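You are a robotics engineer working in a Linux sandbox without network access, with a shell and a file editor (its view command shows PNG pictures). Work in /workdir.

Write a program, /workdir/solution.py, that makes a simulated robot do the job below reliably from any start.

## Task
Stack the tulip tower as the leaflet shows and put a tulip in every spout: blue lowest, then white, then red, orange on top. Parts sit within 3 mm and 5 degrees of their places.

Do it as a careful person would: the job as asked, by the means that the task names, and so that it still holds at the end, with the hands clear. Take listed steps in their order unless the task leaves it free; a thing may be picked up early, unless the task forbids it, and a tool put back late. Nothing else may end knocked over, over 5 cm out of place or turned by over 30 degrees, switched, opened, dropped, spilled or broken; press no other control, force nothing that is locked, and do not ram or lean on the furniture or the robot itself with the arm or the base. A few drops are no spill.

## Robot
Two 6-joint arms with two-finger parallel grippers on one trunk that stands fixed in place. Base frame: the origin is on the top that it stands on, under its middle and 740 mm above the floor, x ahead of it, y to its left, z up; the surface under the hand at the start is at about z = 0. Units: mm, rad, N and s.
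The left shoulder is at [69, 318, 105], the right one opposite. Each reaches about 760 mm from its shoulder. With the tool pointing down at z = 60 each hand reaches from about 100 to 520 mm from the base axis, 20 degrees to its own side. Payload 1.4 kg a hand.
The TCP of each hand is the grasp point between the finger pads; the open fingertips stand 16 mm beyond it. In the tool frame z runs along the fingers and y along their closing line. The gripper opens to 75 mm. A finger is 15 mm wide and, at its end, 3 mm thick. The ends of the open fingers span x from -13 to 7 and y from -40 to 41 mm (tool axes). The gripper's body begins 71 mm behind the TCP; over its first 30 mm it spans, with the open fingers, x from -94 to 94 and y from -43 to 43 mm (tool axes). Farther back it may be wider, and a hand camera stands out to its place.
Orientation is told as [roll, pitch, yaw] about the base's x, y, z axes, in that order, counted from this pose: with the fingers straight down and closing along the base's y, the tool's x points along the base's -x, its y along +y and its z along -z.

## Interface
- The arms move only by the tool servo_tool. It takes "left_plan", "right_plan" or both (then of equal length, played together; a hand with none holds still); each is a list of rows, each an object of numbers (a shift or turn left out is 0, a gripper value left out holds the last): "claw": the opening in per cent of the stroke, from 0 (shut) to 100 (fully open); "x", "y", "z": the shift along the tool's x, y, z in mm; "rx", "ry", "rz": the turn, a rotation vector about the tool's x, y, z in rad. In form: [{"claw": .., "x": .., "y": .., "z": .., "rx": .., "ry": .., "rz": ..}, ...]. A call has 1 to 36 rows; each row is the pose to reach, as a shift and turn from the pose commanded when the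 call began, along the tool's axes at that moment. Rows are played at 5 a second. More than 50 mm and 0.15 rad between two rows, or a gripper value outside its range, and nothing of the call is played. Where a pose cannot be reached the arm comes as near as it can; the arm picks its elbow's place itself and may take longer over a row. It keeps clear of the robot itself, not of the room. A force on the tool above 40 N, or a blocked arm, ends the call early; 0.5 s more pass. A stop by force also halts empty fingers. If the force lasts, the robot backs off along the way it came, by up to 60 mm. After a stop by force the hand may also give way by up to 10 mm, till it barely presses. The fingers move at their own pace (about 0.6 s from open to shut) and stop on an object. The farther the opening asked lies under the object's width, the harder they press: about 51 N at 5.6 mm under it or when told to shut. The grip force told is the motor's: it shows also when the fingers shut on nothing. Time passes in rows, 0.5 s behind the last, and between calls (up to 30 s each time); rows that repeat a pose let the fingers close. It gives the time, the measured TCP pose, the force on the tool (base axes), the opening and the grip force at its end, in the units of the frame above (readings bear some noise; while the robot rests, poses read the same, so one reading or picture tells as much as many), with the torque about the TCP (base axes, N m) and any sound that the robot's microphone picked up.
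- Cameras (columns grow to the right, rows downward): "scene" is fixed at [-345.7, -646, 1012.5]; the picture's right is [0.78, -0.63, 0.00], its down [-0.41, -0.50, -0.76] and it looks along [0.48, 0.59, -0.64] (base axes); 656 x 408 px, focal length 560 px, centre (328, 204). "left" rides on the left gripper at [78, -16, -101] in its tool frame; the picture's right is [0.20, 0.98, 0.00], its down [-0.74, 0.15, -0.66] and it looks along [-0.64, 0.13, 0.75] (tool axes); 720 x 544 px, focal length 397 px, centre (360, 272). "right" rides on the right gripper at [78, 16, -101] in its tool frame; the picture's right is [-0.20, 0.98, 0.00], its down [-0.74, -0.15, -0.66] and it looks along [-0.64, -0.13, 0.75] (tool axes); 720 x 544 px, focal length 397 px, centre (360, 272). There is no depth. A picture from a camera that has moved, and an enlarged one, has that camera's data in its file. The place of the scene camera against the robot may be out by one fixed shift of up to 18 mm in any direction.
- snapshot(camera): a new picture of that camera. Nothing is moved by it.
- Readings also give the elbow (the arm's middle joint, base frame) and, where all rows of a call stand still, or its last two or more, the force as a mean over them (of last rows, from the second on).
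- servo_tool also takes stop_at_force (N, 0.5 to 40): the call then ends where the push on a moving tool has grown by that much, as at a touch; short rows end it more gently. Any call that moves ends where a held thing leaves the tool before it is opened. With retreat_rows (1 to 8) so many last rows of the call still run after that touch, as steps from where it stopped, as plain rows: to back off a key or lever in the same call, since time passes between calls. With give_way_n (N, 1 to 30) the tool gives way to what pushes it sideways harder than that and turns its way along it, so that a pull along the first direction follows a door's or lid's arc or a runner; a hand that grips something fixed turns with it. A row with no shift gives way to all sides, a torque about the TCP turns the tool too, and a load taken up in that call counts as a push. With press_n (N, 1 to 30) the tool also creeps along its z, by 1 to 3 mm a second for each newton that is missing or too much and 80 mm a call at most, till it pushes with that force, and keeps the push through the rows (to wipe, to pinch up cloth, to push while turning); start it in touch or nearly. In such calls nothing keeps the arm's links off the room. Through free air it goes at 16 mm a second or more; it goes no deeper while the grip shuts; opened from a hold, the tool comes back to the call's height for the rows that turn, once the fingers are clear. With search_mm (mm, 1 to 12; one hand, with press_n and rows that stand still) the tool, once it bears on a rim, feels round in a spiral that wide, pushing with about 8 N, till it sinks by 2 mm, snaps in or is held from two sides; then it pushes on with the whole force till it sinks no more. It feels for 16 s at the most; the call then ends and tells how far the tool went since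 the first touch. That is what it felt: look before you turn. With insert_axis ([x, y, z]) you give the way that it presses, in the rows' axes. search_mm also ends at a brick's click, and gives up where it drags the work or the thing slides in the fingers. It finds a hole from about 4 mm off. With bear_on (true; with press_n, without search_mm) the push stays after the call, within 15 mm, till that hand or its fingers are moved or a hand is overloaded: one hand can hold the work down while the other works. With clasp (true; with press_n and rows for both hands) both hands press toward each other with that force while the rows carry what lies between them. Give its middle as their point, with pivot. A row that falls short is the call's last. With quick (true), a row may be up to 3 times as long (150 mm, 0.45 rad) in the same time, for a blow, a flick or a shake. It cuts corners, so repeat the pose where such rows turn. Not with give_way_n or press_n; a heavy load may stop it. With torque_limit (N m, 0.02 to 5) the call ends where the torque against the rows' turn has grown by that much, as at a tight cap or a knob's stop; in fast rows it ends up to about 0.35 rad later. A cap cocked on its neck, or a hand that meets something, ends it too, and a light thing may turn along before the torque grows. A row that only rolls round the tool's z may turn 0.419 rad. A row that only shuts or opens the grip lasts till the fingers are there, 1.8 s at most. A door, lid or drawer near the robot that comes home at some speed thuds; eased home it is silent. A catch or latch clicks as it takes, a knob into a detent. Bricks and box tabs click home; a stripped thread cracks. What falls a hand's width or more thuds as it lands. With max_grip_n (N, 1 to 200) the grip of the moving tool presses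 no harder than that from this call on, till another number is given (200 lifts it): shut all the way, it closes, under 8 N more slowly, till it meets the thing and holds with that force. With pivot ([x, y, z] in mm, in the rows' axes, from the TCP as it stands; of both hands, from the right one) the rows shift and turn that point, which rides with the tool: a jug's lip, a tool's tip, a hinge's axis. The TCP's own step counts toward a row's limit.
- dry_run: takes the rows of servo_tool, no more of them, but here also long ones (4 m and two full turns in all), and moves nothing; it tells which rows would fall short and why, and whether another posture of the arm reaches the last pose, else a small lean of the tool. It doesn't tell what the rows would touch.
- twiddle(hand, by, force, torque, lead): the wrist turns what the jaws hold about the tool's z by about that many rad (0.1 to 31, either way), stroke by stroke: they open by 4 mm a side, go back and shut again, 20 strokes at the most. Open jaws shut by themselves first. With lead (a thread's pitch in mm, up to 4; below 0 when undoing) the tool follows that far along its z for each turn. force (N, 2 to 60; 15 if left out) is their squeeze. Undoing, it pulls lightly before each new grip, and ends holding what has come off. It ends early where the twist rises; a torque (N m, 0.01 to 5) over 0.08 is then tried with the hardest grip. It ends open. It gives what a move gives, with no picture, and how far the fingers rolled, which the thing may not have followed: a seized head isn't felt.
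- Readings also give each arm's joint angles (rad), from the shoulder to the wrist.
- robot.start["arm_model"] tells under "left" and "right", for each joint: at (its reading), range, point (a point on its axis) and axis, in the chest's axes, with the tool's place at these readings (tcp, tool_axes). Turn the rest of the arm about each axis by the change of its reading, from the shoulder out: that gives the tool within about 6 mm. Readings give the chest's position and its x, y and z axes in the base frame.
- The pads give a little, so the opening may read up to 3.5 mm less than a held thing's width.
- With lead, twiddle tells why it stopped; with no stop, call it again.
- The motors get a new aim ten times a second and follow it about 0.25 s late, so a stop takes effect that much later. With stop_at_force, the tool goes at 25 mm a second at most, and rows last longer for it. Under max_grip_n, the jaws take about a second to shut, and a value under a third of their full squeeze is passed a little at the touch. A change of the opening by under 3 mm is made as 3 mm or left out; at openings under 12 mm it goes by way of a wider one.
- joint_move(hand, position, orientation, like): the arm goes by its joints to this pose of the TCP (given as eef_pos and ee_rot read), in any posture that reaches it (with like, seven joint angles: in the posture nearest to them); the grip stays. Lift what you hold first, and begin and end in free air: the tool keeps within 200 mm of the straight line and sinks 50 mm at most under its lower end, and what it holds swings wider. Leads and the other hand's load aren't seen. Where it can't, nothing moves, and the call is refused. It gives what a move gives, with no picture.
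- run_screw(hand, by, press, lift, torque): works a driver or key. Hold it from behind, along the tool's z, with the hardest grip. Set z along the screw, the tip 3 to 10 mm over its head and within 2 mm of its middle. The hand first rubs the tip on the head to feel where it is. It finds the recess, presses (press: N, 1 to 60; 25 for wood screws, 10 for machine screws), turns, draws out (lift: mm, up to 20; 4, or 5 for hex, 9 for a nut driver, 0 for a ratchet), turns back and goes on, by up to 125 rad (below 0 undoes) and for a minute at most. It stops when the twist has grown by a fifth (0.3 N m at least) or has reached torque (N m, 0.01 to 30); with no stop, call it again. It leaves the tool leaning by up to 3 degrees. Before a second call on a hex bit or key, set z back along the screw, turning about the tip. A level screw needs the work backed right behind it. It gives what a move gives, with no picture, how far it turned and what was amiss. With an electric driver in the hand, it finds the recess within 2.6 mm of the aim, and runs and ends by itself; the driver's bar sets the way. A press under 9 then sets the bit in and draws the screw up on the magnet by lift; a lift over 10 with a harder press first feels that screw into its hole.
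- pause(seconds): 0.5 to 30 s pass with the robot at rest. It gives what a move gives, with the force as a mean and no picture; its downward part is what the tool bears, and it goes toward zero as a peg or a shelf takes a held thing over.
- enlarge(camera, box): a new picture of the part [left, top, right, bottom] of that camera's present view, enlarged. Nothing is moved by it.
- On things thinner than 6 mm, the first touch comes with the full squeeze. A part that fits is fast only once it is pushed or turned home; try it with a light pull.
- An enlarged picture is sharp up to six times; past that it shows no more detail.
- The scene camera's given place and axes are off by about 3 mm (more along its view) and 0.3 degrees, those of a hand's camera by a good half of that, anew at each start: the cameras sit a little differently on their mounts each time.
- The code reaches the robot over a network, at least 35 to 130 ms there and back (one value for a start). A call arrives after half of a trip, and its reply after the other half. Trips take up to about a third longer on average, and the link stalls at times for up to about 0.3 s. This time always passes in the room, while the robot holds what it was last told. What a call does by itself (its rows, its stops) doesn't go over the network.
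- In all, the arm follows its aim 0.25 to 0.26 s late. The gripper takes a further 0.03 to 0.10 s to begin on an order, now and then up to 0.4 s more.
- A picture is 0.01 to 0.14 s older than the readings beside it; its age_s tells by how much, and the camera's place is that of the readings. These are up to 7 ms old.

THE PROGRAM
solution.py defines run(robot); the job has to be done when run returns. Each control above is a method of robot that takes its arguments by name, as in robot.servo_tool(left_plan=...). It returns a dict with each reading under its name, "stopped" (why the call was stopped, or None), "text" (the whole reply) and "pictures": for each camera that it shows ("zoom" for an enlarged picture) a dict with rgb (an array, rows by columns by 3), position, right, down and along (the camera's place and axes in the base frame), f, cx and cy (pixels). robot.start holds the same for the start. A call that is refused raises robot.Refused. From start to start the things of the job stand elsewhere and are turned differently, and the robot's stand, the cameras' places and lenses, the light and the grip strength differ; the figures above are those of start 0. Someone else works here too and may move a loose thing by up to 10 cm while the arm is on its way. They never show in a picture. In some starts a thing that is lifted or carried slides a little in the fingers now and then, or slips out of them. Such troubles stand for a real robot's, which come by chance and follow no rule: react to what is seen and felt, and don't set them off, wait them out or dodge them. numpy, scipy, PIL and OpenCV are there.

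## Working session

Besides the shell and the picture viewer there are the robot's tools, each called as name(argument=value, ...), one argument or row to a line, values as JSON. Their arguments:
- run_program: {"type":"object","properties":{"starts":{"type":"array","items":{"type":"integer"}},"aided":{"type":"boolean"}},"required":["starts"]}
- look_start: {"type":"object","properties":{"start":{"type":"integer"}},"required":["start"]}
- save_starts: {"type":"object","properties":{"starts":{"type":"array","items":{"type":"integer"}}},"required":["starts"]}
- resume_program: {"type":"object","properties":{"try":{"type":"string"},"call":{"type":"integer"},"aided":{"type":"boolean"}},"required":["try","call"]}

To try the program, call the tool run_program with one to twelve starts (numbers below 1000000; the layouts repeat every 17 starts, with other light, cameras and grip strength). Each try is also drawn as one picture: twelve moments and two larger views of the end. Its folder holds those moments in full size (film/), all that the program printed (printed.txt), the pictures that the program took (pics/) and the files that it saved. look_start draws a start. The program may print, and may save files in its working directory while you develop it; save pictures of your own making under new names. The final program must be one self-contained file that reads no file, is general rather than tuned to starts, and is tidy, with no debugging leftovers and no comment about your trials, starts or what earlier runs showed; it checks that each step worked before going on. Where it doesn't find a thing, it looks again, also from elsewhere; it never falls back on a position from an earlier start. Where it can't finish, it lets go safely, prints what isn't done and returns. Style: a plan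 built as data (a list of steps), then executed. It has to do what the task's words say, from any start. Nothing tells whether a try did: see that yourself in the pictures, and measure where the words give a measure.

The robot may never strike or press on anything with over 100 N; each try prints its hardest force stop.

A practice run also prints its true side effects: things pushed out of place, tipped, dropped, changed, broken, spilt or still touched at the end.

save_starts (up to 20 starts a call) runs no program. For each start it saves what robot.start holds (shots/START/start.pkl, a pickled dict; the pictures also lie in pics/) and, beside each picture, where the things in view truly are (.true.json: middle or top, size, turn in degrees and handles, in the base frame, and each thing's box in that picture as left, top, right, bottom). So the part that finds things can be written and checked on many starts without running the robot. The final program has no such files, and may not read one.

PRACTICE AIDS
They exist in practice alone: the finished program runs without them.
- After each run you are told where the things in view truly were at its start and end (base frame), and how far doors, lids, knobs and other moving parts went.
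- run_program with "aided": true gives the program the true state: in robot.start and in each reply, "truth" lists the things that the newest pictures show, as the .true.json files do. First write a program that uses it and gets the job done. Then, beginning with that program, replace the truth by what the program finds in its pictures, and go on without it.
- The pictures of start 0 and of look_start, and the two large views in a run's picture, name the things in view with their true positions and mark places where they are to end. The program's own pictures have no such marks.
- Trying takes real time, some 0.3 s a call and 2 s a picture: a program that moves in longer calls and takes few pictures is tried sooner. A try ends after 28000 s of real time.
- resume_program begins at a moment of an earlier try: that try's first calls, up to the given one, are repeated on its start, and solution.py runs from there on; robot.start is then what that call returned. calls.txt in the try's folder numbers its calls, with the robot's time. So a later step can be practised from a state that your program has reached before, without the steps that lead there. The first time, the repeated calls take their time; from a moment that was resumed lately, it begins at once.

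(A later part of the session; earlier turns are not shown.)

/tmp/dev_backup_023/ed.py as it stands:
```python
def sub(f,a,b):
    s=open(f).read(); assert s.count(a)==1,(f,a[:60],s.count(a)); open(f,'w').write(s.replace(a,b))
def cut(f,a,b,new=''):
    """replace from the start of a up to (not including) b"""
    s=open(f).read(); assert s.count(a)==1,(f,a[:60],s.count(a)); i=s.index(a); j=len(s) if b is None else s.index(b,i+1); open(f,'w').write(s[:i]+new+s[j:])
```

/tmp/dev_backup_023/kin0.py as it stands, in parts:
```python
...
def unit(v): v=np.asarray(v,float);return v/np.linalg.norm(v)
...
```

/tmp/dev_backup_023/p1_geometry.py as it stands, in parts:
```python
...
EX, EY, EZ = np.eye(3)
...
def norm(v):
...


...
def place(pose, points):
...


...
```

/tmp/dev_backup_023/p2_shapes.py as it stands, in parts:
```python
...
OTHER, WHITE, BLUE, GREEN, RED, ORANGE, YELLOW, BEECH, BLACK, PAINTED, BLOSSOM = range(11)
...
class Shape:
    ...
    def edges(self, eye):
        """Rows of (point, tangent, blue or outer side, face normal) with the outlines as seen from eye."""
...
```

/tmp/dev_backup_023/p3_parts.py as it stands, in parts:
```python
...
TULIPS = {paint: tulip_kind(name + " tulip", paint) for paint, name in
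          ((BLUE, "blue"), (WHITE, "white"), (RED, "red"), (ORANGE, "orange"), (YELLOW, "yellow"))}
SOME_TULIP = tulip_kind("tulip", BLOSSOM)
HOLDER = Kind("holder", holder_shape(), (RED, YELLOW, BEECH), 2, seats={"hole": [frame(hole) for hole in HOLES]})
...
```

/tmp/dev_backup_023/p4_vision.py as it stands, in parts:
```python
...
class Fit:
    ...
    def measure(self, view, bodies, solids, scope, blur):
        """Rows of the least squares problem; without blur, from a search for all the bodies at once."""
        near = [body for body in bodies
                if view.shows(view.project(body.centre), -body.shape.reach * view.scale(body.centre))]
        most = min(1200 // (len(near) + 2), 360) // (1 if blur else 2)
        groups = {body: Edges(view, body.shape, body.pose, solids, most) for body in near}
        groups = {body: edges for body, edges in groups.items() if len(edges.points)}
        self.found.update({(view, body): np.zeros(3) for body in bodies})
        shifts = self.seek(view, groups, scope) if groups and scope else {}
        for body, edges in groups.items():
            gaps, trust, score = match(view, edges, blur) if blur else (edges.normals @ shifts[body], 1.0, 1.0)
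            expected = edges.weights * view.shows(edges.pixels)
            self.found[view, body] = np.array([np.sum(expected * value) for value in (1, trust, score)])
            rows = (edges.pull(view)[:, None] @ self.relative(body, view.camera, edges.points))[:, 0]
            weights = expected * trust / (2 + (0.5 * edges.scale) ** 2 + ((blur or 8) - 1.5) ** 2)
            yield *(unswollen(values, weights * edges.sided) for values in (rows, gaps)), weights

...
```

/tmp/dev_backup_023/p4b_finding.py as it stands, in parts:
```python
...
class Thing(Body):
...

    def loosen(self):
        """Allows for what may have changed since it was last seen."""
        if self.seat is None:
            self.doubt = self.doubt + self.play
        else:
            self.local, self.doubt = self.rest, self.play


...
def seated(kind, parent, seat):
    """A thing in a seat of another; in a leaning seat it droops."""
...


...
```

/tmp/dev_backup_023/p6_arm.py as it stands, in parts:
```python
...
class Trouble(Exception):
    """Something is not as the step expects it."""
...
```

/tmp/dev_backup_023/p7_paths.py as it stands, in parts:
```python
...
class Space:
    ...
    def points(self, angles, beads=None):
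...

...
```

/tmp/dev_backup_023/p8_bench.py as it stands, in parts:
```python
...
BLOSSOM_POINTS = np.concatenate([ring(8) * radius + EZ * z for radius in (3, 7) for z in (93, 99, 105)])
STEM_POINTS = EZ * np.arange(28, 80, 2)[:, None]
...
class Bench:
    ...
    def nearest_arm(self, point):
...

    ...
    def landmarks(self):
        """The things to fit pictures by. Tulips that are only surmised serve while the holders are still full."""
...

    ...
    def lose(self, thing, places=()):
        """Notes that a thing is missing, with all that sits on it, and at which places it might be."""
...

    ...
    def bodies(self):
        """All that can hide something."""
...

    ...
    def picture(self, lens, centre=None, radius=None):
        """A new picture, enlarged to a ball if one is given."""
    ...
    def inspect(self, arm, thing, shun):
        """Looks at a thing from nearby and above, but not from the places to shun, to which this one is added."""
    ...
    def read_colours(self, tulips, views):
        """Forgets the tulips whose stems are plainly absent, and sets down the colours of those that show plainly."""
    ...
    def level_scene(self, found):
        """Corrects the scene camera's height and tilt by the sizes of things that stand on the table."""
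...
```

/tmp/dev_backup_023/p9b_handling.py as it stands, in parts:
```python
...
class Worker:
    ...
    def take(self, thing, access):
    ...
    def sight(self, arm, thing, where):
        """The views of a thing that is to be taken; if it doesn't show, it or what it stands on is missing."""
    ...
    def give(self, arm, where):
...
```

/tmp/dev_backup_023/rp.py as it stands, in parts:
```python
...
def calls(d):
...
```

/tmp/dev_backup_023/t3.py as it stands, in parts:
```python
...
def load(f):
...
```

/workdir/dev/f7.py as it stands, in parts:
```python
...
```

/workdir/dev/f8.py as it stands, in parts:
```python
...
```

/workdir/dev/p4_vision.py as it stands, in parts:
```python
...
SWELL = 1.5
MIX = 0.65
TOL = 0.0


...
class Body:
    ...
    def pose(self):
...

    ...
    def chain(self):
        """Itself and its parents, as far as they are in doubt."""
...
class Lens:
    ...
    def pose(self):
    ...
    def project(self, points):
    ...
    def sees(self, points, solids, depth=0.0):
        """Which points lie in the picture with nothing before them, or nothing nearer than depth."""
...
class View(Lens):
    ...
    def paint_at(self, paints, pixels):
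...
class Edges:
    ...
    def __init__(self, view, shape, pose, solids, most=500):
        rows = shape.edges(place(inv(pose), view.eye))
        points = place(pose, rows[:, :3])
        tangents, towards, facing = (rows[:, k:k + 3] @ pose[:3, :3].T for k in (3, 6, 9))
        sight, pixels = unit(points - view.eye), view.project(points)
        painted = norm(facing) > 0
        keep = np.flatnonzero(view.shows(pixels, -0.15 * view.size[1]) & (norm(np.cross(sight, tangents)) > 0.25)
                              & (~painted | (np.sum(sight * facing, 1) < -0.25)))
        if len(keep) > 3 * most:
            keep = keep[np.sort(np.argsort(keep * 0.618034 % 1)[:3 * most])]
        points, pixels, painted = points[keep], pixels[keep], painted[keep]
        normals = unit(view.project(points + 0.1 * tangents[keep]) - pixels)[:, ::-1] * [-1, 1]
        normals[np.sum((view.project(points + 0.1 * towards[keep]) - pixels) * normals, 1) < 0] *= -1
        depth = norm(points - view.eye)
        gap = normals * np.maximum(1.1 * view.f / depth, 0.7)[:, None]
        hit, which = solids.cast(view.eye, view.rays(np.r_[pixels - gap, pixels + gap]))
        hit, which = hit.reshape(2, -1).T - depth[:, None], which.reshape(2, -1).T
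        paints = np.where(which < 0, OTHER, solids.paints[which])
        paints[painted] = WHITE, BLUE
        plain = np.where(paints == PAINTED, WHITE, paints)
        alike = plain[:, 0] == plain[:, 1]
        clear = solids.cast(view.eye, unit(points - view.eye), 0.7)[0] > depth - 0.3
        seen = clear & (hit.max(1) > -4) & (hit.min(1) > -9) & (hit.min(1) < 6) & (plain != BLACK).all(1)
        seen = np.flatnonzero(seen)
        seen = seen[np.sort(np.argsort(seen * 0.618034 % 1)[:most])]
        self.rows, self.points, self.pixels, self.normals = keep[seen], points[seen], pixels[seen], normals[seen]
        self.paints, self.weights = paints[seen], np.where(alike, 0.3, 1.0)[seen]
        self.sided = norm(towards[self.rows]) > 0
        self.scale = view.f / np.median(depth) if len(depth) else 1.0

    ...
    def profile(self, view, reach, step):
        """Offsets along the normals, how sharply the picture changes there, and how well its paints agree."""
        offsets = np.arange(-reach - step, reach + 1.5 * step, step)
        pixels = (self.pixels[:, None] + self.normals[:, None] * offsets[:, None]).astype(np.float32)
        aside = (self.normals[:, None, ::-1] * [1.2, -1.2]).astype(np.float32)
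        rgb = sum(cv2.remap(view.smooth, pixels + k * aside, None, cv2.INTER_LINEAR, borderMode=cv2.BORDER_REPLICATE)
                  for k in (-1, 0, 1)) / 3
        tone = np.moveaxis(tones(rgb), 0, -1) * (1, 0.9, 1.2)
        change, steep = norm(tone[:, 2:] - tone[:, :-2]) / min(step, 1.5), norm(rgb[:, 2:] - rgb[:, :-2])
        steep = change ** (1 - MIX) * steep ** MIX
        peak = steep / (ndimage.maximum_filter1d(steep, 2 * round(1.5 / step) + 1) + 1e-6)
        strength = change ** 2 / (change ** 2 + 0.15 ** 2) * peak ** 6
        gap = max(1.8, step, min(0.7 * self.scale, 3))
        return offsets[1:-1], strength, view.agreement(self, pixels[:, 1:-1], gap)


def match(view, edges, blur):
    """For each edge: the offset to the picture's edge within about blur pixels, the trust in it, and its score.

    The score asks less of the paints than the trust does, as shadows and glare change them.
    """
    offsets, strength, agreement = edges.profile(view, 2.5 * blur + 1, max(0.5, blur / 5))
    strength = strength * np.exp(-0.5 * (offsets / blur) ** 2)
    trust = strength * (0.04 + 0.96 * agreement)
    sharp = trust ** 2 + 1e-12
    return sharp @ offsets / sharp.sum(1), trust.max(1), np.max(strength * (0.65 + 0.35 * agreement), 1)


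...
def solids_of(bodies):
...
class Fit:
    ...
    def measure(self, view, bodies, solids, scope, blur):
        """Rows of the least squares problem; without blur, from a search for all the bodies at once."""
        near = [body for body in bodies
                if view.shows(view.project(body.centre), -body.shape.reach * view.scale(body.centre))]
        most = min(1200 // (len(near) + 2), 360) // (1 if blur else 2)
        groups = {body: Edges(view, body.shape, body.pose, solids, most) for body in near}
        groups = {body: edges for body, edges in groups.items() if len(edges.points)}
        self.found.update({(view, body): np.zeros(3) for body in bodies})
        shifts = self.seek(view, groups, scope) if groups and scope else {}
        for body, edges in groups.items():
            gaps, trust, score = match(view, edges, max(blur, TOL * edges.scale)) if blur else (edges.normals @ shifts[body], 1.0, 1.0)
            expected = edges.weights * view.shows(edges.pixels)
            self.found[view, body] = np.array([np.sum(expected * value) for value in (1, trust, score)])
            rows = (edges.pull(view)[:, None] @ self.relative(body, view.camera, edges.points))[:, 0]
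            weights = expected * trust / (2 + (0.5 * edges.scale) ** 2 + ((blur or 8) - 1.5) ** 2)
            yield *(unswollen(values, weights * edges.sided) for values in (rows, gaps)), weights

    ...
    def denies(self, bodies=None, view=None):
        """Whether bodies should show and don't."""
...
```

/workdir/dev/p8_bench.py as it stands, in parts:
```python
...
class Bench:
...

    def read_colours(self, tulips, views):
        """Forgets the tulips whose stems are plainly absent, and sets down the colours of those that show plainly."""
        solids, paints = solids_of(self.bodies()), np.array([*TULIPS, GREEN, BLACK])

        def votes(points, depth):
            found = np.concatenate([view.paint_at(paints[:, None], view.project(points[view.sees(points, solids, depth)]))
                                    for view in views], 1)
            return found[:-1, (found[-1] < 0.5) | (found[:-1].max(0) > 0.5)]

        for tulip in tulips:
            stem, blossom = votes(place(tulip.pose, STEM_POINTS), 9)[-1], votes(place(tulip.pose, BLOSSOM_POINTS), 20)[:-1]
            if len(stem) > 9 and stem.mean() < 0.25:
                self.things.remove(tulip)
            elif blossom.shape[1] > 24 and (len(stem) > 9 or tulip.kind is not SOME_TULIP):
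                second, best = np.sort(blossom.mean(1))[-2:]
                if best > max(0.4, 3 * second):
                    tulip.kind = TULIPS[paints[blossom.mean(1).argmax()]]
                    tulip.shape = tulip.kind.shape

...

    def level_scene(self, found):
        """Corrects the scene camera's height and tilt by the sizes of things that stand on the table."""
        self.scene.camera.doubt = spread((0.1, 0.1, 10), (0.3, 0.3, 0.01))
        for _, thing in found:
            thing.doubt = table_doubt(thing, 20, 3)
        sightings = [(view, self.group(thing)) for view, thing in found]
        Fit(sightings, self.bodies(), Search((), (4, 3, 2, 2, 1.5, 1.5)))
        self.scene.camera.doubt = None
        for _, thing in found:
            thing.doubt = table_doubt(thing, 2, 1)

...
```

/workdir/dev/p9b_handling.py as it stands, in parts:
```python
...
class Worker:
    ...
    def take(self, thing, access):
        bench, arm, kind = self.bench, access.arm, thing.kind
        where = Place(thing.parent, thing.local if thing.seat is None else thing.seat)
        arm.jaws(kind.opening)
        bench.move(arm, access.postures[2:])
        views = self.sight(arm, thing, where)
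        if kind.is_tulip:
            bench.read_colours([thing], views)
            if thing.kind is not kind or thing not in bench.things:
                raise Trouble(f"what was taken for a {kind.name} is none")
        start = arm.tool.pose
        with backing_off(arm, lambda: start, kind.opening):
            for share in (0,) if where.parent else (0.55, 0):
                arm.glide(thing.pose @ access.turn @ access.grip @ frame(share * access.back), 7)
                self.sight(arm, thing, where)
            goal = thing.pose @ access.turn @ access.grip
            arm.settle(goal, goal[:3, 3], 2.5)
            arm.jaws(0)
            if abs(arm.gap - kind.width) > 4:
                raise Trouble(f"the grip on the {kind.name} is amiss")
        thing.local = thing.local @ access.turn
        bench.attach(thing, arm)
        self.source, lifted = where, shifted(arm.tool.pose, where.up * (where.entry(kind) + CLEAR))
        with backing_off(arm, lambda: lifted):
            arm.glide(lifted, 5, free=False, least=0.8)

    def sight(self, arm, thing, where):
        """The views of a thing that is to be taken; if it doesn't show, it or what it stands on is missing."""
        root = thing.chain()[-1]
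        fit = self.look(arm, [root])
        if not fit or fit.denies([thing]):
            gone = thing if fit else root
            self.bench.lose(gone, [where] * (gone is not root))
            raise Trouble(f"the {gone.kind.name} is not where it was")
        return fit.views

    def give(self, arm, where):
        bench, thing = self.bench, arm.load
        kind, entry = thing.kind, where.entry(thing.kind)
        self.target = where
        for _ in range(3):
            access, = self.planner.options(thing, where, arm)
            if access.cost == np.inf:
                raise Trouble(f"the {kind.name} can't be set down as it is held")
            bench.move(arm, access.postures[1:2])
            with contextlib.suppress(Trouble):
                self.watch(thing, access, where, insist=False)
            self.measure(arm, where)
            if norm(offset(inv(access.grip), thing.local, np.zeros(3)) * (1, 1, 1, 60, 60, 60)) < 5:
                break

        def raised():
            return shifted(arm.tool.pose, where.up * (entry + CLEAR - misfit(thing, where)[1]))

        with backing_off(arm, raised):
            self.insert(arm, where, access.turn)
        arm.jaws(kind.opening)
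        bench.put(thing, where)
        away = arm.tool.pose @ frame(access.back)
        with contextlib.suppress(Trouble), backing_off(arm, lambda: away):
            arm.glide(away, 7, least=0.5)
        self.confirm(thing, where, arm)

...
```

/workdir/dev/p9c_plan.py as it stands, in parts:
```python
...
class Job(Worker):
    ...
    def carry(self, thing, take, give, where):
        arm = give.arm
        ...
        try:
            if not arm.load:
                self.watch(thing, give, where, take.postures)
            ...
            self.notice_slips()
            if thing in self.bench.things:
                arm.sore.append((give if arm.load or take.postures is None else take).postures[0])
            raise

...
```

```bash
cd /workdir/dev; cat p6_arm.py p7_paths.py; cd ../runs/023_start24; grep -n -E "ITEM|TROUBLE|REJ|STOP|END" dev.log | cut -c1-250
```

```text
# ---------------------------------------------------------------- an arm: where it truly is, and how to move it

class Trouble(Exception):
    """Something is not as the step expects it."""


USUAL_ANGLES = np.array([0, 0.3, -0.3, 0.7, 0, 0])
SAFE_ANGLES = np.array([(-2, -2, -1.15, -2, -1.35, -3), (2, 2, 2, 2, 1.35, 3)])
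FRICTION_LEAD = np.array([6, 13, 14, 14, 12, 10]) / 1000
JERK = 0.002
STIFFNESS = np.array([80, 80, 80, 13, 10, 10]) * 1000.0
GRIP_FORCE = 45
SURPRISE = 25
JOINT_SETS = np.array(list(itertools.product((0, 1), repeat=6)))[1:]
ERROR_SIZES = np.r_[[3 * DEG] * 6, [0.008] * 6, [0.006] * 6, [0.0015] * 6,
                    13, 13, 5, [0.3 * DEG] * 3, [2.5] * 3, [0.2 * DEG] * 3, [1.2] * 3, [0.25 * DEG] * 3]
OFFSETS, GAINS, BOWS, BACKLASH, STAND, WRIST_FIT, LOCAL = (slice(k, k + 6) for k in range(0, 42, 6))


def step_pose(step):
    return frame(step[..., :3], rot(step[..., 3:]))


def pose_step(pose):
    return np.concatenate([pose[..., :3, 3], rotvec(pose[..., :3, :3])], -1)


class Arm:
    """One arm. It learns the errors of its readings from its camera and leads its joints past their friction.

    Motor angles are those that are read and commanded; angles and poses are the true ones.
    """

    def __init__(self, robot, name):
        self.robot, self.name, self.side = robot, name, SIDES[name]
        self.shoulder = SHOULDER * [1, self.side, 1]
        ranges = np.array(robot.start["arm_model"][name]["range"])[JOINTS]
        self.limits = np.sort((ranges.T - JOINT_ZERO) * joint_signs(self.side), 0)
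        self.errors, self.doubt = np.zeros(len(ERROR_SIZES)), np.diag(ERROR_SIZES ** 2)
        self.errors[BACKLASH] = -0.0012
        self.way, self.sag, self.slack = np.zeros(6), np.zeros(6), FRICTION_LEAD.copy()
        self.tool = Body(self.told_pose(robot.start), pivot=np.zeros(3), play=spread(1.2, 0.25))
        self.camera = Body(inv(self.tool.local) @ camera_pose(robot.start["pictures"][name]), parent=self.tool)
        self.lens = Lens(name, robot.start["pictures"][name], self.camera)
        self.motors = self.aim = link_angles(self.side, self.tool.local)[0]
        self.load, self.hold, self.sore = None, 0.0, []
        self.read(robot.start)

    def told_pose(self, reply):
        turn = Rotation.from_euler("xyz", reply[self.name + "_ee_rot"]).as_matrix()
        return frame(reply[self.name + "_eef_pos"], turn @ TOOL_DOWN)

    def bend(self, motors, way, errors):
        out = motors - USUAL_ANGLES
        return errors[..., OFFSETS] + (errors[..., GAINS] + errors[..., BOWS] * out) * out + errors[..., BACKLASH] * way

    def motors_for(self, angles, way=0):
        return angles - self.bend(angles - self.errors[OFFSETS], way, self.errors)

    def frames(self, angles, errors=None):
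        errors = self.errors if errors is None else errors
        frames = step_pose(errors[..., STAND])[..., None, :, :] @ link_frames(self.side, angles)
        frames[:, 6] = frames[:, 6] @ step_pose(errors[..., WRIST_FIT] + errors[..., LOCAL])
        return frames

    def solve(self, poses, margin=0.0):
        """The angles for tool poses; NaN where they are out of reach or within margin of a joint's stop."""
        hand = step_pose(self.errors[WRIST_FIT] + self.errors[LOCAL])
        angles = link_angles(self.side, inv(step_pose(self.errors[STAND])) @ poses @ inv(hand))
        angles[~(self.leeway(angles) > margin)] = np.nan
        return angles

    def leeway(self, angles):
        """How far the nearest stop is; the arm's dead points count as stops."""
        motors = self.motors_for(angles)
        low, high = np.maximum(self.limits[0], SAFE_ANGLES[0]), np.minimum(self.limits[1], SAFE_ANGLES[1])
        pitch = np.cumsum(motors[..., 1:4], -1)
        out = (LINK_STEPS[1, 0] + UPPER_ARM * np.sin(pitch[..., 0]) + FOREARM[0] * np.cos(pitch[..., 1])
               + FOREARM[2] * np.sin(pitch[..., 1]) + WRIST * np.cos(pitch[..., 2]))
        return np.minimum(np.minimum(motors - low, high - motors).min(-1) - 0.02, (out - 40) / 200)

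    def read(self, reply):
        motors = link_angles(self.side, self.told_pose(reply))[0]
        keep = np.ones(len(ERROR_SIZES))
        keep[LOCAL] = np.exp(-norm(motors - self.motors) / 0.3)
        self.errors = self.errors * keep
        self.doubt = self.doubt * np.outer(keep, keep) + np.diag((1 - keep ** 2) * ERROR_SIZES ** 2)
        self.doubt[LOCAL, LOCAL] += spread(0.3, 0.05)
        self.motors, self.gap = motors, reply[self.name + "_finger_gap"]
        self.predict()

    def predict(self):
        tries = self.errors + np.r_[[0 * ERROR_SIZES], np.diag(ERROR_SIZES) * 1e-3]
        angles = self.motors + self.bend(self.motors, self.way, tries)
        frames = self.frames(angles, tries)
        self.angles, self.links, tools = angles[0], frames[0], frames[:, 6]
        steps = np.c_[tools[1:, :3, 3] - tools[0, :3, 3], rotvec(tools[1:, :3, :3] @ tools[0, :3, :3].T)]
        self.effects = steps.T / (ERROR_SIZES * 1e-3)
        self.tool.local, self.tool.doubt = tools[0], self.effects @ self.doubt @ self.effects.T

    def learn(self):
        """Takes over what a fit has found out about the tool's pose; a surprise puts the earlier lessons in doubt."""
        found, change = self.tool.local, offset(self.links[6], self.tool.local, self.links[6, :3, 3])
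        if change @ np.linalg.solve(self.effects @ self.doubt @ self.effects.T, change) > SURPRISE:
            self.doubt = self.doubt + np.diag((0.15 * ERROR_SIZES) ** 2)
        expected = self.effects @ self.doubt @ self.effects.T
        gain = self.doubt @ self.effects.T @ np.linalg.inv(expected)
        self.doubt = self.doubt - gain @ (expected - self.tool.doubt) @ gain.T
        for _ in range(2):
            self.errors = self.errors + gain @ offset(self.links[6], found, self.links[6, :3, 3])
            self.predict()

    def shapes(self, links=None):
        links = self.links if links is None else links
        return arm_shapes(self.side, links, self.gap)

    def bodies(self):
        back = inv(self.links[6])
        return [Body(back @ pose, shape=shape, parent=self.tool) for shape, pose in self.shapes()]

    @property
    def spare(self):
        """The extra room that the doubt about its place calls for."""
        return min(2 * np.sqrt(np.linalg.eigvalsh(self.tool.doubt[:3, :3])[-1]), 25)

    def take_command(self):
        """Makes the commanded pose known, by a joint move to where the hand is."""
        pose = link_frames(self.side, self.motors)[0, 6]
        self.aim, self.way, self.sag = self.motors, np.zeros(6), np.zeros(6)
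        like = np.insert(self.motors * joint_signs(self.side) + JOINT_ZERO, 2, 0)
        turn = Rotation.from_matrix(pose[:3, :3] @ TOOL_DOWN).as_euler("xyz")
        with contextlib.suppress(self.robot.Refused):
            self.robot.joint_move(hand=self.name, position=pose[:3, 3].tolist(), orientation=turn.tolist(),
                                  like=like.tolist())
        self.read(self.robot.pause(seconds=0.5))

    def rows(self, aims):
        """The rows of a call for commanded motor angles; their turns go on counting past half a turn."""
        poses = link_frames(self.side, np.r_[[self.aim], aims])[:, 6]
        steps = pose_step(inv(poses[0]) @ poses[1:])
        for before, turn in zip(steps[:, 3:], steps[1:, 3:]):
            turn[:] = min(turn, turn - 2 * np.pi * unit(turn), key=lambda option: norm(option - before))
        return [dict(zip(("x", "y", "z", "rx", "ry", "rz"), row)) for row in steps.tolist()]

    def allows(self, path):
        """Whether the robot's own controller would let the arm go along a path."""
        aims = self.motors_for(path[np.unique(np.linspace(0, len(path) - 1, 30).astype(int))])
        try:
            return self.name + " hand would fall short" not in self.robot.dry_run(**{self.name + "_plan": self.rows(aims)})
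        except self.robot.Refused:
            return False

    def play(self, aims, opening=None, **options):
        """Plays rows of commanded motor angles, with more put between those that lie too far apart."""
        ends = np.r_[[self.aim], aims]
        poses = link_frames(self.side, ends)[:, 6]
        steps = pose_step(inv(poses[:-1]) @ poses[1:])
        counts = np.maximum(norm(steps[:, :3]) / 46, norm(steps[:, 3:]) / 0.135).astype(int) + 2
        aims = np.concatenate([np.linspace(*pair)[1:] for pair in zip(ends, ends[1:], counts)])
        while len(aims):
            rows = list(itertools.takewhile(lambda row: norm([row["rx"], row["ry"], row["rz"]]) < 2.4, self.rows(aims[:36])))
            if opening is not None:
                rows = [dict(row, claw=float(np.clip(opening / OPEN_GAP * 100, 0, 100))) for row in rows]
            try:
                reply = self.robot.servo_tool(**{self.name + "_plan": rows}, **options)
            except self.robot.Refused as refusal:
                self.take_command()
                raise Trouble(f"the {self.name} arm refused: {refusal}") from None
            self.aim, aims = aims[len(rows) - 1], aims[len(rows):]
            self.read(reply)
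            if reply["stopped"] or "out of reach" in reply["text"] or abs(self.motors - self.aim).max() > 0.08:
                self.take_command()
                raise Trouble(f"the {self.name} arm stopped: {reply['stopped'] or 'it fell short'}")

    def jaws(self, opening):
        if abs(opening - self.gap) > 3:
            self.play(np.array([self.aim] * 2), opening, max_grip_n=GRIP_FORCE)

    def burden(self, path):
        """How far the load's weight holds each motor back, for rows of angles."""
        if not self.load:
            return 0
        tries = path[:, None] + 1e-3 * np.eye(7, 6)
        centre = np.r_[place(self.load.local, self.load.shape.middle), 1]
        heights = (self.frames(tries.reshape(-1, 6))[:, 6, 2] @ centre).reshape(-1, 7)
        return (heights[:, :6] - heights[:, 6:]) / 1e-3 * self.load.kind.weight / STIFFNESS

    def drive(self, path, opening=None, extra=0.0, free=True):
        """Goes through rows of angles with each moving motor ahead by its friction, and ends without that lead."""
        path = np.where(abs(path - self.angles).max(0) > 0.0015, path, self.angles)
        motors, ways, reached, way = [], [], self.angles, np.zeros(6)
        for angles in path:
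            going = abs(angles - reached) > 0.001
            way, reached = np.where(going, np.sign(angles - reached), way), np.where(going, angles, reached)
            self.way = np.where(going, way, self.way)
            motors.append(self.motors_for(reached, self.way))
            ways.append(way)
        aims = [self.motors + 0.6 * ways[0] * self.slack] + list(motors + np.array(ways) * (self.slack + extra))
        far = abs(motors[-1] - self.motors).max() > 0.15
        aims = np.array(aims + aims[-1:] * 2 + motors[-1:])
        self.play(aims + self.sag + self.burden(aims), opening)
        if free:
            short = np.clip(motors[-1] - self.motors, -0.015, 0.015) + way * extra
            self.sag = self.sag + (0.35 if far else 0.15) * short
            self.slack = np.clip(self.slack + 0.1 * short * way, 0.4 * FRICTION_LEAD, 2 * FRICTION_LEAD)

    def settle(self, pose, point, tolerance, axis=np.zeros(3)):
        """Trims the tool toward a pose with the few joints that help most, as the joints move by jerks.

        What counts is the error at a point, and less so along an axis if one is given.
        """
        weights = np.zeros((6, 6))
        weights[:3] = (np.eye(3) - 0.6 * np.outer(axis, axis)) @ self.tool.lever(point[None])[0]
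        weights[3:, 3:] = 40 * np.eye(3)
        owed = np.zeros(6)
        for _ in range(8):
            error = weights @ offset(self.tool.pose, pose, self.tool.anchor)
            if norm(error) < tolerance:
                break
            effects = weights @ self.effects[:, OFFSETS] * JOINT_SETS[:, None]
            changes = np.linalg.pinv(effects) @ error
            left = norm(error - (effects @ changes[..., None])[..., 0]) ** 2
            costs = left + np.sum((JERK * effects) ** 2, (1, 2)) + np.sum((15 * changes) ** 2, 1)
            change, before = changes[costs.argmin()], self.angles
            self.drive((before + change)[None], extra=np.maximum(owed * np.sign(change), 0))
            owed = np.where(abs(self.angles - before) < 0.5 * abs(change), owed + 0.002 * np.sign(change), 0)
        return norm(weights @ offset(self.tool.pose, pose, self.tool.anchor))

    def line(self, start, end, step):
        change = offset(start, end, start[:3, 3])
        count = int(max(norm(change[:3]), 250 * norm(change[3:])) / step) + 1
        return self.solve(np.array([blend(start, end, (k + 1) / count) for k in range(count)]))

    def glide(self, pose, step=5.0, free=True, least=1.0):
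        """Moves the tool straight to a pose, or a least share of the way, step mm a row; free if it touches nothing."""
        path = self.line(self.tool.pose, pose, step)
        within = np.cumprod(~np.isnan(path[:, 0])).astype(bool)
        if within.mean() < least:
            raise Trouble(f"the {self.name} arm can't reach")
        self.drive(path[within], free=free)


# ---------------------------------------------------------------- clearance and paths

LEVERS = np.array([380, 400, 330, 240, 190, 110.0])
WORK_AREA = np.array([(-260, -700, 0), (740, 800, 900)])
ROOM, CRUISE, ARM_GAP = 26.0, 138.0, 25.0
GAZE = rot(EX * 17 * DEG)[:, 2]


def travel(a, b):
    """About how far the hand's parts go between two sets of angles."""
    return norm((a - b) * LEVERS)


class Space:
    """The clearance of one arm, with its fingers at an opening and perhaps a load, from obstacles and the other arm."""

    def __init__(self, arm, obstacles, opening, load=None, partner=()):
        self.arm, self.solids, self.partner = arm, Solids(obstacles), Solids(partner)
        jaw = frame(EY * opening / 2)
        carried = [(HANDS[arm.side], np.eye(4), 2), (FINGER, jaw, 0), (FINGER, MIRRORED @ jaw, 0)]
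        carried += [(*load, 0)] if load else []
        self.beads = {link: shape.beads + (0, 0, 0, 4) for link, shape in LINKS.items()}
        self.beads[1] = self.beads[1][self.beads[1][:, 2] > 180]
        self.beads[6] = np.concatenate([np.c_[place(pose, shape.beads[:, :3]), shape.beads[:, 3] + spare]
                                        for shape, pose, spare in carried])
        self.radii = np.concatenate([beads[:, 3] for beads in self.beads.values()])

    def points(self, angles, beads=None):
        frames = self.arm.frames(angles)
        return np.concatenate([rows[:, :3] @ frames[:, link, :3, :3].transpose(0, 2, 1) + frames[:, link, None, :3, 3]
                               for link, rows in (beads or self.beads).items()], 1)

    def height(self, angles):
        return (self.points(angles)[..., 2] - self.radii).min(1)

    def clearance(self, angles, most=60.0):
        points = self.points(angles)
        flat, most = points.reshape(-1, 3), np.tile(self.radii + most, len(points))
        gaps = np.minimum(self.solids.distance(flat, most), self.partner.distance(flat, most + ARM_GAP) - ARM_GAP)
        gaps = np.minimum(gaps.reshape(len(points), -1), np.minimum(points - WORK_AREA[0], WORK_AREA[1] - points).min(2))
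        upper, hand = self.points(angles, {1: LINKS[1].beads}), points[:, -len(self.beads[6]):]
        own = norm(hand[:, :, None] - upper[:, None]) - self.beads[6][:, 3:] - LINKS[1].beads[:, 3]
        return np.minimum((gaps - self.radii).min(1), own.min((1, 2)))

    def routes(self, start, goal, rng):
        """Corners of clear paths above all loose things. It asks less near ends that are tight or low."""
        ends, spare = np.array([start, goal]), self.arm.spare
        given, heights = self.clearance(ends), self.height(ends) - 8
        given = np.minimum(0.7 * given, given - 1.5)

        def roomy(rows, room):
            away = travel(rows[:, None], ends)
            high = self.height(rows) >= np.minimum(CRUISE + spare, np.min(heights + 0.2 * away, 1))
            needed = np.minimum(room + spare, np.min(given + 0.15 * away, 1))
            return high & (self.clearance(rows, room + spare + 1) >= needed) & (self.arm.leeway(rows) > -0.02)

        for room, count in ((ROOM, 0), (ROOM, 50), (0.7 * ROOM, 120), (0.4 * ROOM, 250)):
            nodes = start + (goal - start) * rng.choice([0, 0, 0.3, 0.5, 0.7, 1, 1], (count, 1))
            nodes += (rng.normal(size=(count, 6)) + (0, -1, 0, 0, 0, 0)) * rng.uniform(15, 130, (count, 1)) / LEVERS
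            nodes = nodes[self.arm.leeway(nodes) > 0.03]
            nodes = np.r_[ends, nodes[roomy(nodes, room)] if len(nodes) else nodes]
            costs, checked = travel(nodes[:, None], nodes) + 60, set()
            for _ in range(1 + count):
                before = csgraph.dijkstra(costs, indices=1, return_predecessors=True)[1]
                if before[0] < 0:
                    break
                corners = [0]
                while corners[-1] != 1:
                    corners.append(before[corners[-1]])
                for a, b in zip(corners, corners[1:]):
                    if (a, b) not in checked:
                        if not roomy(np.linspace(nodes[a], nodes[b], int(costs[a, b] / 22) + 2), room).all():
                            costs[a, b] = costs[b, a] = 0
                            break
                        checked.add((a, b))
                else:
                    yield nodes[corners]
                    break

    def pace(self, corners):
        """Rows along the corners: slow near them and near obstacles."""
        rows = []
        for start, end in zip(corners, corners[1:]):
            length = travel(start, end)
            marks = np.linspace(0, length, int(length / 25) + 2)
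            gaps = self.clearance(np.linspace(start, end, len(marks)))
            done = 0.0
            while done < length:
                ease = 8 + 0.7 * min(done, length - done)
                done = min(length, done + np.clip(min(ease, 1.2 * np.interp(done + 10, marks, gaps)), 8, 45))
                rows.append(start + (end - start) * done / length)
        return np.array(rows or corners[-1:])


def airy_postures(arm, rng):
    """Many postures by chance, with the hand well above the table."""
    angles = rng.uniform((-1.9, -1.1, -1.1, -0.6, -1.15, -1.6), (1.9, 1.0, 1.2, 1.5, 1.15, 1.6), (20000, 6))
    tools = arm.frames(angles)[:, 6]
    inside = np.all((tools[:, :3, 3] > (40, -640, 160)) & (tools[:, :3, 3] < (600, 740, 520)), 1)
    return angles[inside & (tools[:, 2, 2] < 0.1) & (arm.leeway(angles) > 0.08)]


def facing(arm, postures, target, count):
    """So many of the postures as have a target nearest to the middle of the camera's free view."""
    sights = (inv(arm.frames(postures)[:, 6] @ arm.camera.local) @ np.r_[target, 1])[:, :3]
    return postures[np.argsort(angle_between(sights, GAZE) + (norm(sights) < 190))[:count]]
42:ITEM large tier left 10 1+1 plinth call 72 cpu 64 real 227
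54:ITEM medium tier left 30 0+0 large tier call 104 cpu 72 real 303
66:ITEM small tier left -45 16+21 None call 134 cpu 82 real 394
69:TROUBLE 146 the left arm stopped: it fell short
70:ITEM small tier left -50 19+12 None call 146 cpu 85 real 438
80:ITEM small tier left 50 4+2 medium tier call 171 cpu 97 real 548
94:ITEM spire left 24 0+0 None call 212 cpu 107 real 672
104:ITEM spire left 40 1+5 small tier call 246 cpu 122 real 806
118:ITEM blue tulip left 50 4+6 large tier call 281 cpu 134 real 895
130:ITEM blue tulip left 50 3+1 large tier call 315 cpu 144 real 995
144:ITEM blue tulip right 40 3+1 large tier call 351 cpu 153 real 1105
165:ITEM blue tulip right 20 2+0 large tier call 422 cpu 169 real 1288
177:ITEM white tulip left 45 7+14 medium tier call 452 cpu 180 real 1381
191:ITEM white tulip left 60 5+2 medium tier call 489 cpu 192 real 1500
203:ITEM white tulip right 40 2+1 medium tier call 522 cpu 204 real 1627
217:ITEM white tulip right 20 2+0 medium tier call 570 cpu 219 real 1780
231:ITEM red tulip left 50 7+14 small tier call 607 cpu 234 real 1920
234:TROUBLE 617 the grip on the red tulip is amiss
235:ITEM red tulip left 50 8+14 small tier call 617 cpu 238 real 1957
238:TROUBLE 626 the grip on the red tulip is amiss
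239:ITEM red tulip left 50 7+17 small tier call 626 cpu 242 real 1986
251:ITEM red tulip left 70 8+3 small tier call 654 cpu 259 real 2075
263:ITEM red tulip right 50 1+1 small tier call 687 cpu 268 real 2163
279:ITEM red tulip right 30 0+0 small tier call 743 cpu 284 real 2291
291:ITEM orange tulip left 60 2+6 spire call 772 cpu 293 real 2372
305:END cpu 305 real 2469
```

```bash
cd /workdir/runs/023_start24; sed -n 231,243p dev.log | cut -c1-250; cat > /tmp/q.py <<'E'
import pickle,sys
d,a,b=sys.argv[1],int(sys.argv[2]),int(sys.argv[3])
f=open(d+'/calls.pkl','rb');pickle.load(f);n=0
while n<b:
    name,kw,s=pickle.load(f)
    if kw is None: continue
    n+=1
    if n>=a and name!='dry_run':
        side=next((k[:-5] for k in kw if k.endswith('_plan')),None) or kw.get('hand')
        print(n,name,kw.get('camera',''),side and (side,len(kw.get(side+'_plan',[])),kw.get(side+'_plan',[{}])[-1].get('claw'),s[side+'_eef_pos'],s[side+'_finger_gap'],s[side+'_wrist_force']),s.get('stopped'))
E
python /tmp/q.py . 608 636; cd fits; ls | tail -150 | head -30 | tr '\n' ' '
```

```text
ITEM red tulip left 50 7+14 small tier call 607 cpu 234 real 1920
  fit 118 call 612 l:0.80/317 | holde:0.68/99 0.2s 
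  fit 119 call 614 l:0.82/324 | holde:0.66/116 0.1s 
TROUBLE 617 the grip on the red tulip is amiss
ITEM red tulip left 50 8+14 small tier call 617 cpu 238 real 1957
  fit 120 call 620 l:0.83/427 | holde:0.68/114 0.2s 
  fit 121 call 622 l:0.82/400 | holde:0.67/110 0.2s 
TROUBLE 626 the grip on the red tulip is amiss
ITEM red tulip left 50 7+17 small tier call 626 cpu 242 real 1986
  fit 122 call 629 l:0.81/397 | holde:0.65/92 0.2s 
  fit 123 call 631 l:0.79/391 | holde:0.60/91 0.2s 
  fit 124 call 638 l:0.78/466 r:0.69/523 s:0.81/354 | spire:0.41/84 small:0.55/62 red t:0.84/175 | red t [ 0.4  0.2 -0.7] [ 0.4  0.4 -0.3] 1.0s 
   misfit [ 0.5 52.6  1. ]
609 servo_tool  ('right', 14, None, [206.7, 53.8, 305.1], 37.7, [-1.5, -1.9, -1.0]) None
611 servo_tool  ('left', 27, None, [268.0, 568.7, 123.6], 38.4, [-0.1, -1.4, -1.1]) None
612 snapshot left None None
613 servo_tool  ('left', 11, None, [282.6, 583.7, 82.0], 38.4, [-1.2, -1.0, -0.3]) None
614 snapshot left None None
615 servo_tool  ('left', 2, 0.0, [282.7, 583.8, 82.2], 17.9, [-1.0, -1.6, 0.8]) None
616 servo_tool  ('left', 2, 50.66666666666667, [282.7, 583.9, 82.2], 38.0, [-0.7, -1.6, -0.5]) None
617 servo_tool  ('left', 14, None, [269.6, 568.6, 121.0], 38.0, [-1.2, -2.3, -1.4]) None
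619 servo_tool  ('left', 28, None, [269.1, 571.6, 123.3], 38.0, [-0.5, -0.4, -1.0]) None
620 snapshot left None None
621 servo_tool  ('left', 11, None, [277.3, 590.5, 84.8], 38.0, [-0.7, 0.4, -0.4]) None
622 snapshot left None None
623 servo_tool  ('left', 5, None, [276.6, 590.9, 82.9], 38.0, [-0.8, 0.3, -0.4]) None
624 servo_tool  ('left', 2, 0.0, [276.7, 590.9, 82.9], 18.6, [1.0, -0.5, 1.3]) None
625 servo_tool  ('left', 2, 50.66666666666667, [276.7, 590.9, 82.9], 37.5, [-0.6, 0.0, 0.1]) None
626 servo_tool  ('left', 14, None, [269.7, 571.9, 119.1], 37.5, [-0.2, 0.4, -0.3]) None
628 servo_tool  ('left', 18, None, [265.9, 563.4, 130.1], 37.5, [-0.1, 0.5, 0.5]) None
629 snapshot left None None
630 servo_tool  ('left', 11, None, [265.4, 584.6, 88.3], 37.5, [-0.9, -0.2, -1.0]) None
631 snapshot left None None
632 servo_tool  ('left', 2, 0.0, [265.4, 584.7, 88.4], 19.6, [-0.8, -0.5, -0.8]) None
633 servo_tool  ('left', 13, None, [266.3, 585.3, 128.7], 19.6, [1.0, 0.5, -0.5]) None
635 servo_tool  ('left', 23, None, [177.0, 395.5, 279.7], 19.6, [-1.1, 0.6, 0.5]) None
636 snapshot left None None
091_left.jpg 092_left.jpg 093_left.jpg 093_right.jpg 093_scene.jpg 094_left.jpg 094_right.jpg 094_scene.jpg 095_left.jpg 095_right.jpg 095_scene.jpg 096_left.jpg 096_right.jpg 096_scene.jpg 097_left.jpg 097_right.jpg 097_scene.jpg 098_left.jpg 099_left.jpg 100_left.jpg 100_right.jpg 100_scene.jpg 101_left.jpg 101_right.jpg 101_scene.jpg 102_left.jpg 102_right.jpg 102_scene.jpg 103_left.jpg 103_right.jpg 
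```

```bash
cd /workdir/dev; export OMP_NUM_THREADS=1 OPENBLAS_NUM_THREADS=1; cat > e1.py <<'E'
from ed import *
f='p4_vision.py'
sub(f,'\nMIX = 0.65\nTOL = 0.0','')
sub(f,'match(view, edges, max(blur, TOL * edges.scale)) if blur else (edges.normals @ shifts[body], 1.0, 1.0)',
 'match(view, edges, blur) if blur else (edges.normals @ shifts[body], 1.0, 1.0)')
sub(f,'''    offsets, strength, agreement = edges.profile(''','''    blur = max(blur, 0.7 * edges.scale)
    offsets, strength, agreement = edges.profile(''')
sub(f,'''        change, steep = norm(tone[:, 2:] - tone[:, :-2]) / min(step, 1.5), norm(rgb[:, 2:] - rgb[:, :-2])
        steep = change ** (1 - MIX) * steep ** MIX
''','''        change = norm(tone[:, 2:] - tone[:, :-2]) / min(step, 1.5)
        steep = change ** 0.35 * norm(rgb[:, 2:] - rgb[:, :-2]) ** 0.65
''')
sub(f,'''        paints[painted] = WHITE, BLUE
''','''        paints[painted] = WHITE, BLUE
        paints[(paints == BEECH) & ~np.isin(paints[:, ::-1], (BEECH, OTHER))] = OTHER
''')
f='p8_bench.py'
cut(f,'    def read_colours(','    def level_scene(','''    def read_tulip(self, tulip, view):
        """The kind that a view shows in a tulip's place: SOME_TULIP if that isn't plain, and None if nothing is there."""
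        solids, paints = solids_of(self.bodies()), np.array([*TULIPS, BLACK])
        stem, blossom = (points[view.sees(points, solids, depth)] for points, depth in
                         ((place(tulip.pose, STEM_POINTS), 9), (place(tulip.pose, BLOSSOM_POINTS), 20)))
        across = np.arange(-2, 3)[:, None, None] * unit(np.cross(tulip.pose[:3, 2], tulip.centre - view.eye))
        green = view.paint_at(GREEN, view.project(stem + across)).max(0)
        green = green[(green > 0.5) | (view.paint_at(BLACK, view.project(stem)) < 0.5)]
        votes = view.paint_at(paints[:, None], view.project(blossom))
        votes = votes[:-1, (votes[-1] < 0.5) | (votes[:-1].max(0) > 0.5)]
        shares = votes.sum(1) / max(votes.shape[1], 1)
        plain = votes.shape[1] > 24 and shares.max() > max(0.4, 3 * np.sort(shares)[-2])
        kind = TULIPS[paints[shares.argmax()]] if plain else SOME_TULIP
        if len(green) > 9 and green.mean() < 0.15 and kind in (SOME_TULIP, TULIPS[WHITE]):
            return None
        return kind if len(green) > 9 and green.mean() > 0.6 else SOME_TULIP

    def read_holder(self, holder):
        """Finds out which tulip stands in which of a holder's holes. Views from two places have to agree on each."""
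        arm = self.nearest_arm(holder.centre)
        unread, shun = {seated(SOME_TULIP, holder, seat): {} for seat in HOLDER.seats["hole"]}, [arm.lens.eye]
        self.things = [thing for thing in self.things if thing.parent is not holder] + list(unread)
        for look in itertools.takewhile(lambda _: unread, range(8)):
            view = self.inspect(arm, list(unread)[look % len(unread)] if look else holder, shun)
            views = [view, self.picture(self.scene, holder.centre + 45 * EZ, 130)] if view else []
            fit = views and self.fit(views, [self.landmarks()], [holder])
            for view, tulip in itertools.product(fit.views if fit else [], list(unread)):
                kind = self.read_tulip(tulip, view) if tulip in unread else SOME_TULIP
                if kind is not SOME_TULIP:
                    tulip.paint_as(kind or SOME_TULIP)
                    if norm(view.eye - unread[tulip].setdefault(kind, view.eye)) > 40:
                        del unread[tulip]
                        if kind is None:
                            self.things.remove(tulip)

''')
f='p4b_finding.py'
sub(f,'''    def loosen(self):''','''    def paint_as(self, kind):
        self.kind, self.shape = kind, kind.shape

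    def loosen(self):''')
f='p9b_handling.py'
sub(f,'''        views = self.sight(arm, thing, where)
        if kind.is_tulip:
            bench.read_colours([thing], views)
            if thing.kind is not kind or thing not in bench.things:
                raise Trouble(f"what was taken for a {kind.name} is none")
''','''        self.sight(arm, thing, where)
''')
sub(f,'if abs(arm.gap - kind.width) > 4:','if not -6.5 < arm.gap - kind.width < 4:')
cut(f,'    def sight(self','    def give(','''    def sight(self, arm, thing, where):
        """Measures a thing that is to be taken; if it doesn't show, it or what it stands on is missing."""
        bench, root, kind = self.bench, thing.chain()[-1], thing.kind
        fit = self.look(arm, [root])
        seen = bench.read_tulip(thing, fit.views[0]) if fit and kind.is_tulip and thing is not root else SOME_TULIP
        if not fit or (seen is not kind and fit.denies([thing])):
            gone = thing if fit else root
            bench.lose(gone, [where] * (gone is not root))
            raise Trouble(f"the {gone.kind.name} is not where it was")
        if seen not in (kind, SOME_TULIP, None) and root.kind is HOLDER:
            bench.read_holder(root)
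            raise Trouble(f"what was taken for a {kind.name} looks like a {seen.name}")

''')
f='p9c_plan.py'
sub(f,'''            if thing in self.bench.things:
                arm.sore.append((give if arm.load or take.postures is None else take).postures[0])
''','''            if not arm.load and lifted:
                raise
''') if 0 else None
E
PYTHONPATH=. python e1.py; sed -i 's/for mix,tol in .*/for mix,tol in ((0,0),):/' f7.py; python f7.py;  python f8.py 023_start14:103:white 023_start14:115:white 023_start18:75:white 023_start14:92:white
```

```text
14 19  | 0 0.44 lar 0.16 red 0.27
14 43  | 1 0.52 spi 0.47
14 84  | 1 0.72 hol 0.36 yel 0.57
14 92  | 1 0.71 hol 0.31 whi 0.66
14 95  | 1 0.71 hol 0.37 yel 0.53
14 96  | 1 0.71 hol 0.30 whi 0.67
14 97  | 1 0.73 hol 0.34 yel 0.60
14 100  | 1 0.71 hol 0.37 whi 0.63
14 103  | 1 0.75 hol 0.42 whi 0.63
14 106  | 1 0.70 hol 0.37 whi 0.63
14 109  | 1 0.69 hol 0.35 yel 0.51
14 112  | 1 0.70 hol 0.29 whi 0.66
14 115  | 1 0.75 hol 0.41 whi 0.62
18 60  | 1 0.84 hol 0.73 yel 0.75
18 61  | 1 0.83 blu 0.65 hol 0.70
18 67  | 1 0.83 red 0.80
18 68  | 1 0.83 red 0.83
18 75  | 1 0.81 whi 0.52 hol 0.54
18 76  | 1 0.82 hol 0.58 whi 0.68
18 78  | 1 0.79 whi 0.47 hol 0.63
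18 79  | 1 0.81 hol 0.61 whi 0.67
[-0.25  0.19  0.02 -0.23  2.15  0.  ]
023_start14:103:white 0.6300284854239993 2.3940030815828797
[-0.18  0.14  0.09 -0.12  1.85 -0.  ]
023_start14:115:white 0.6232676997832318 2.391343887412071
[-0.11  0.03  0.18  1.23  1.34  0.  ]
023_start18:75:white 0.5158753165651521 2.7016096044789477
[ 0.02  0.08 -0.03 -1.53  1.18 -0.  ]
023_start14:92:white 0.6649670493148591 2.362579669145045
```

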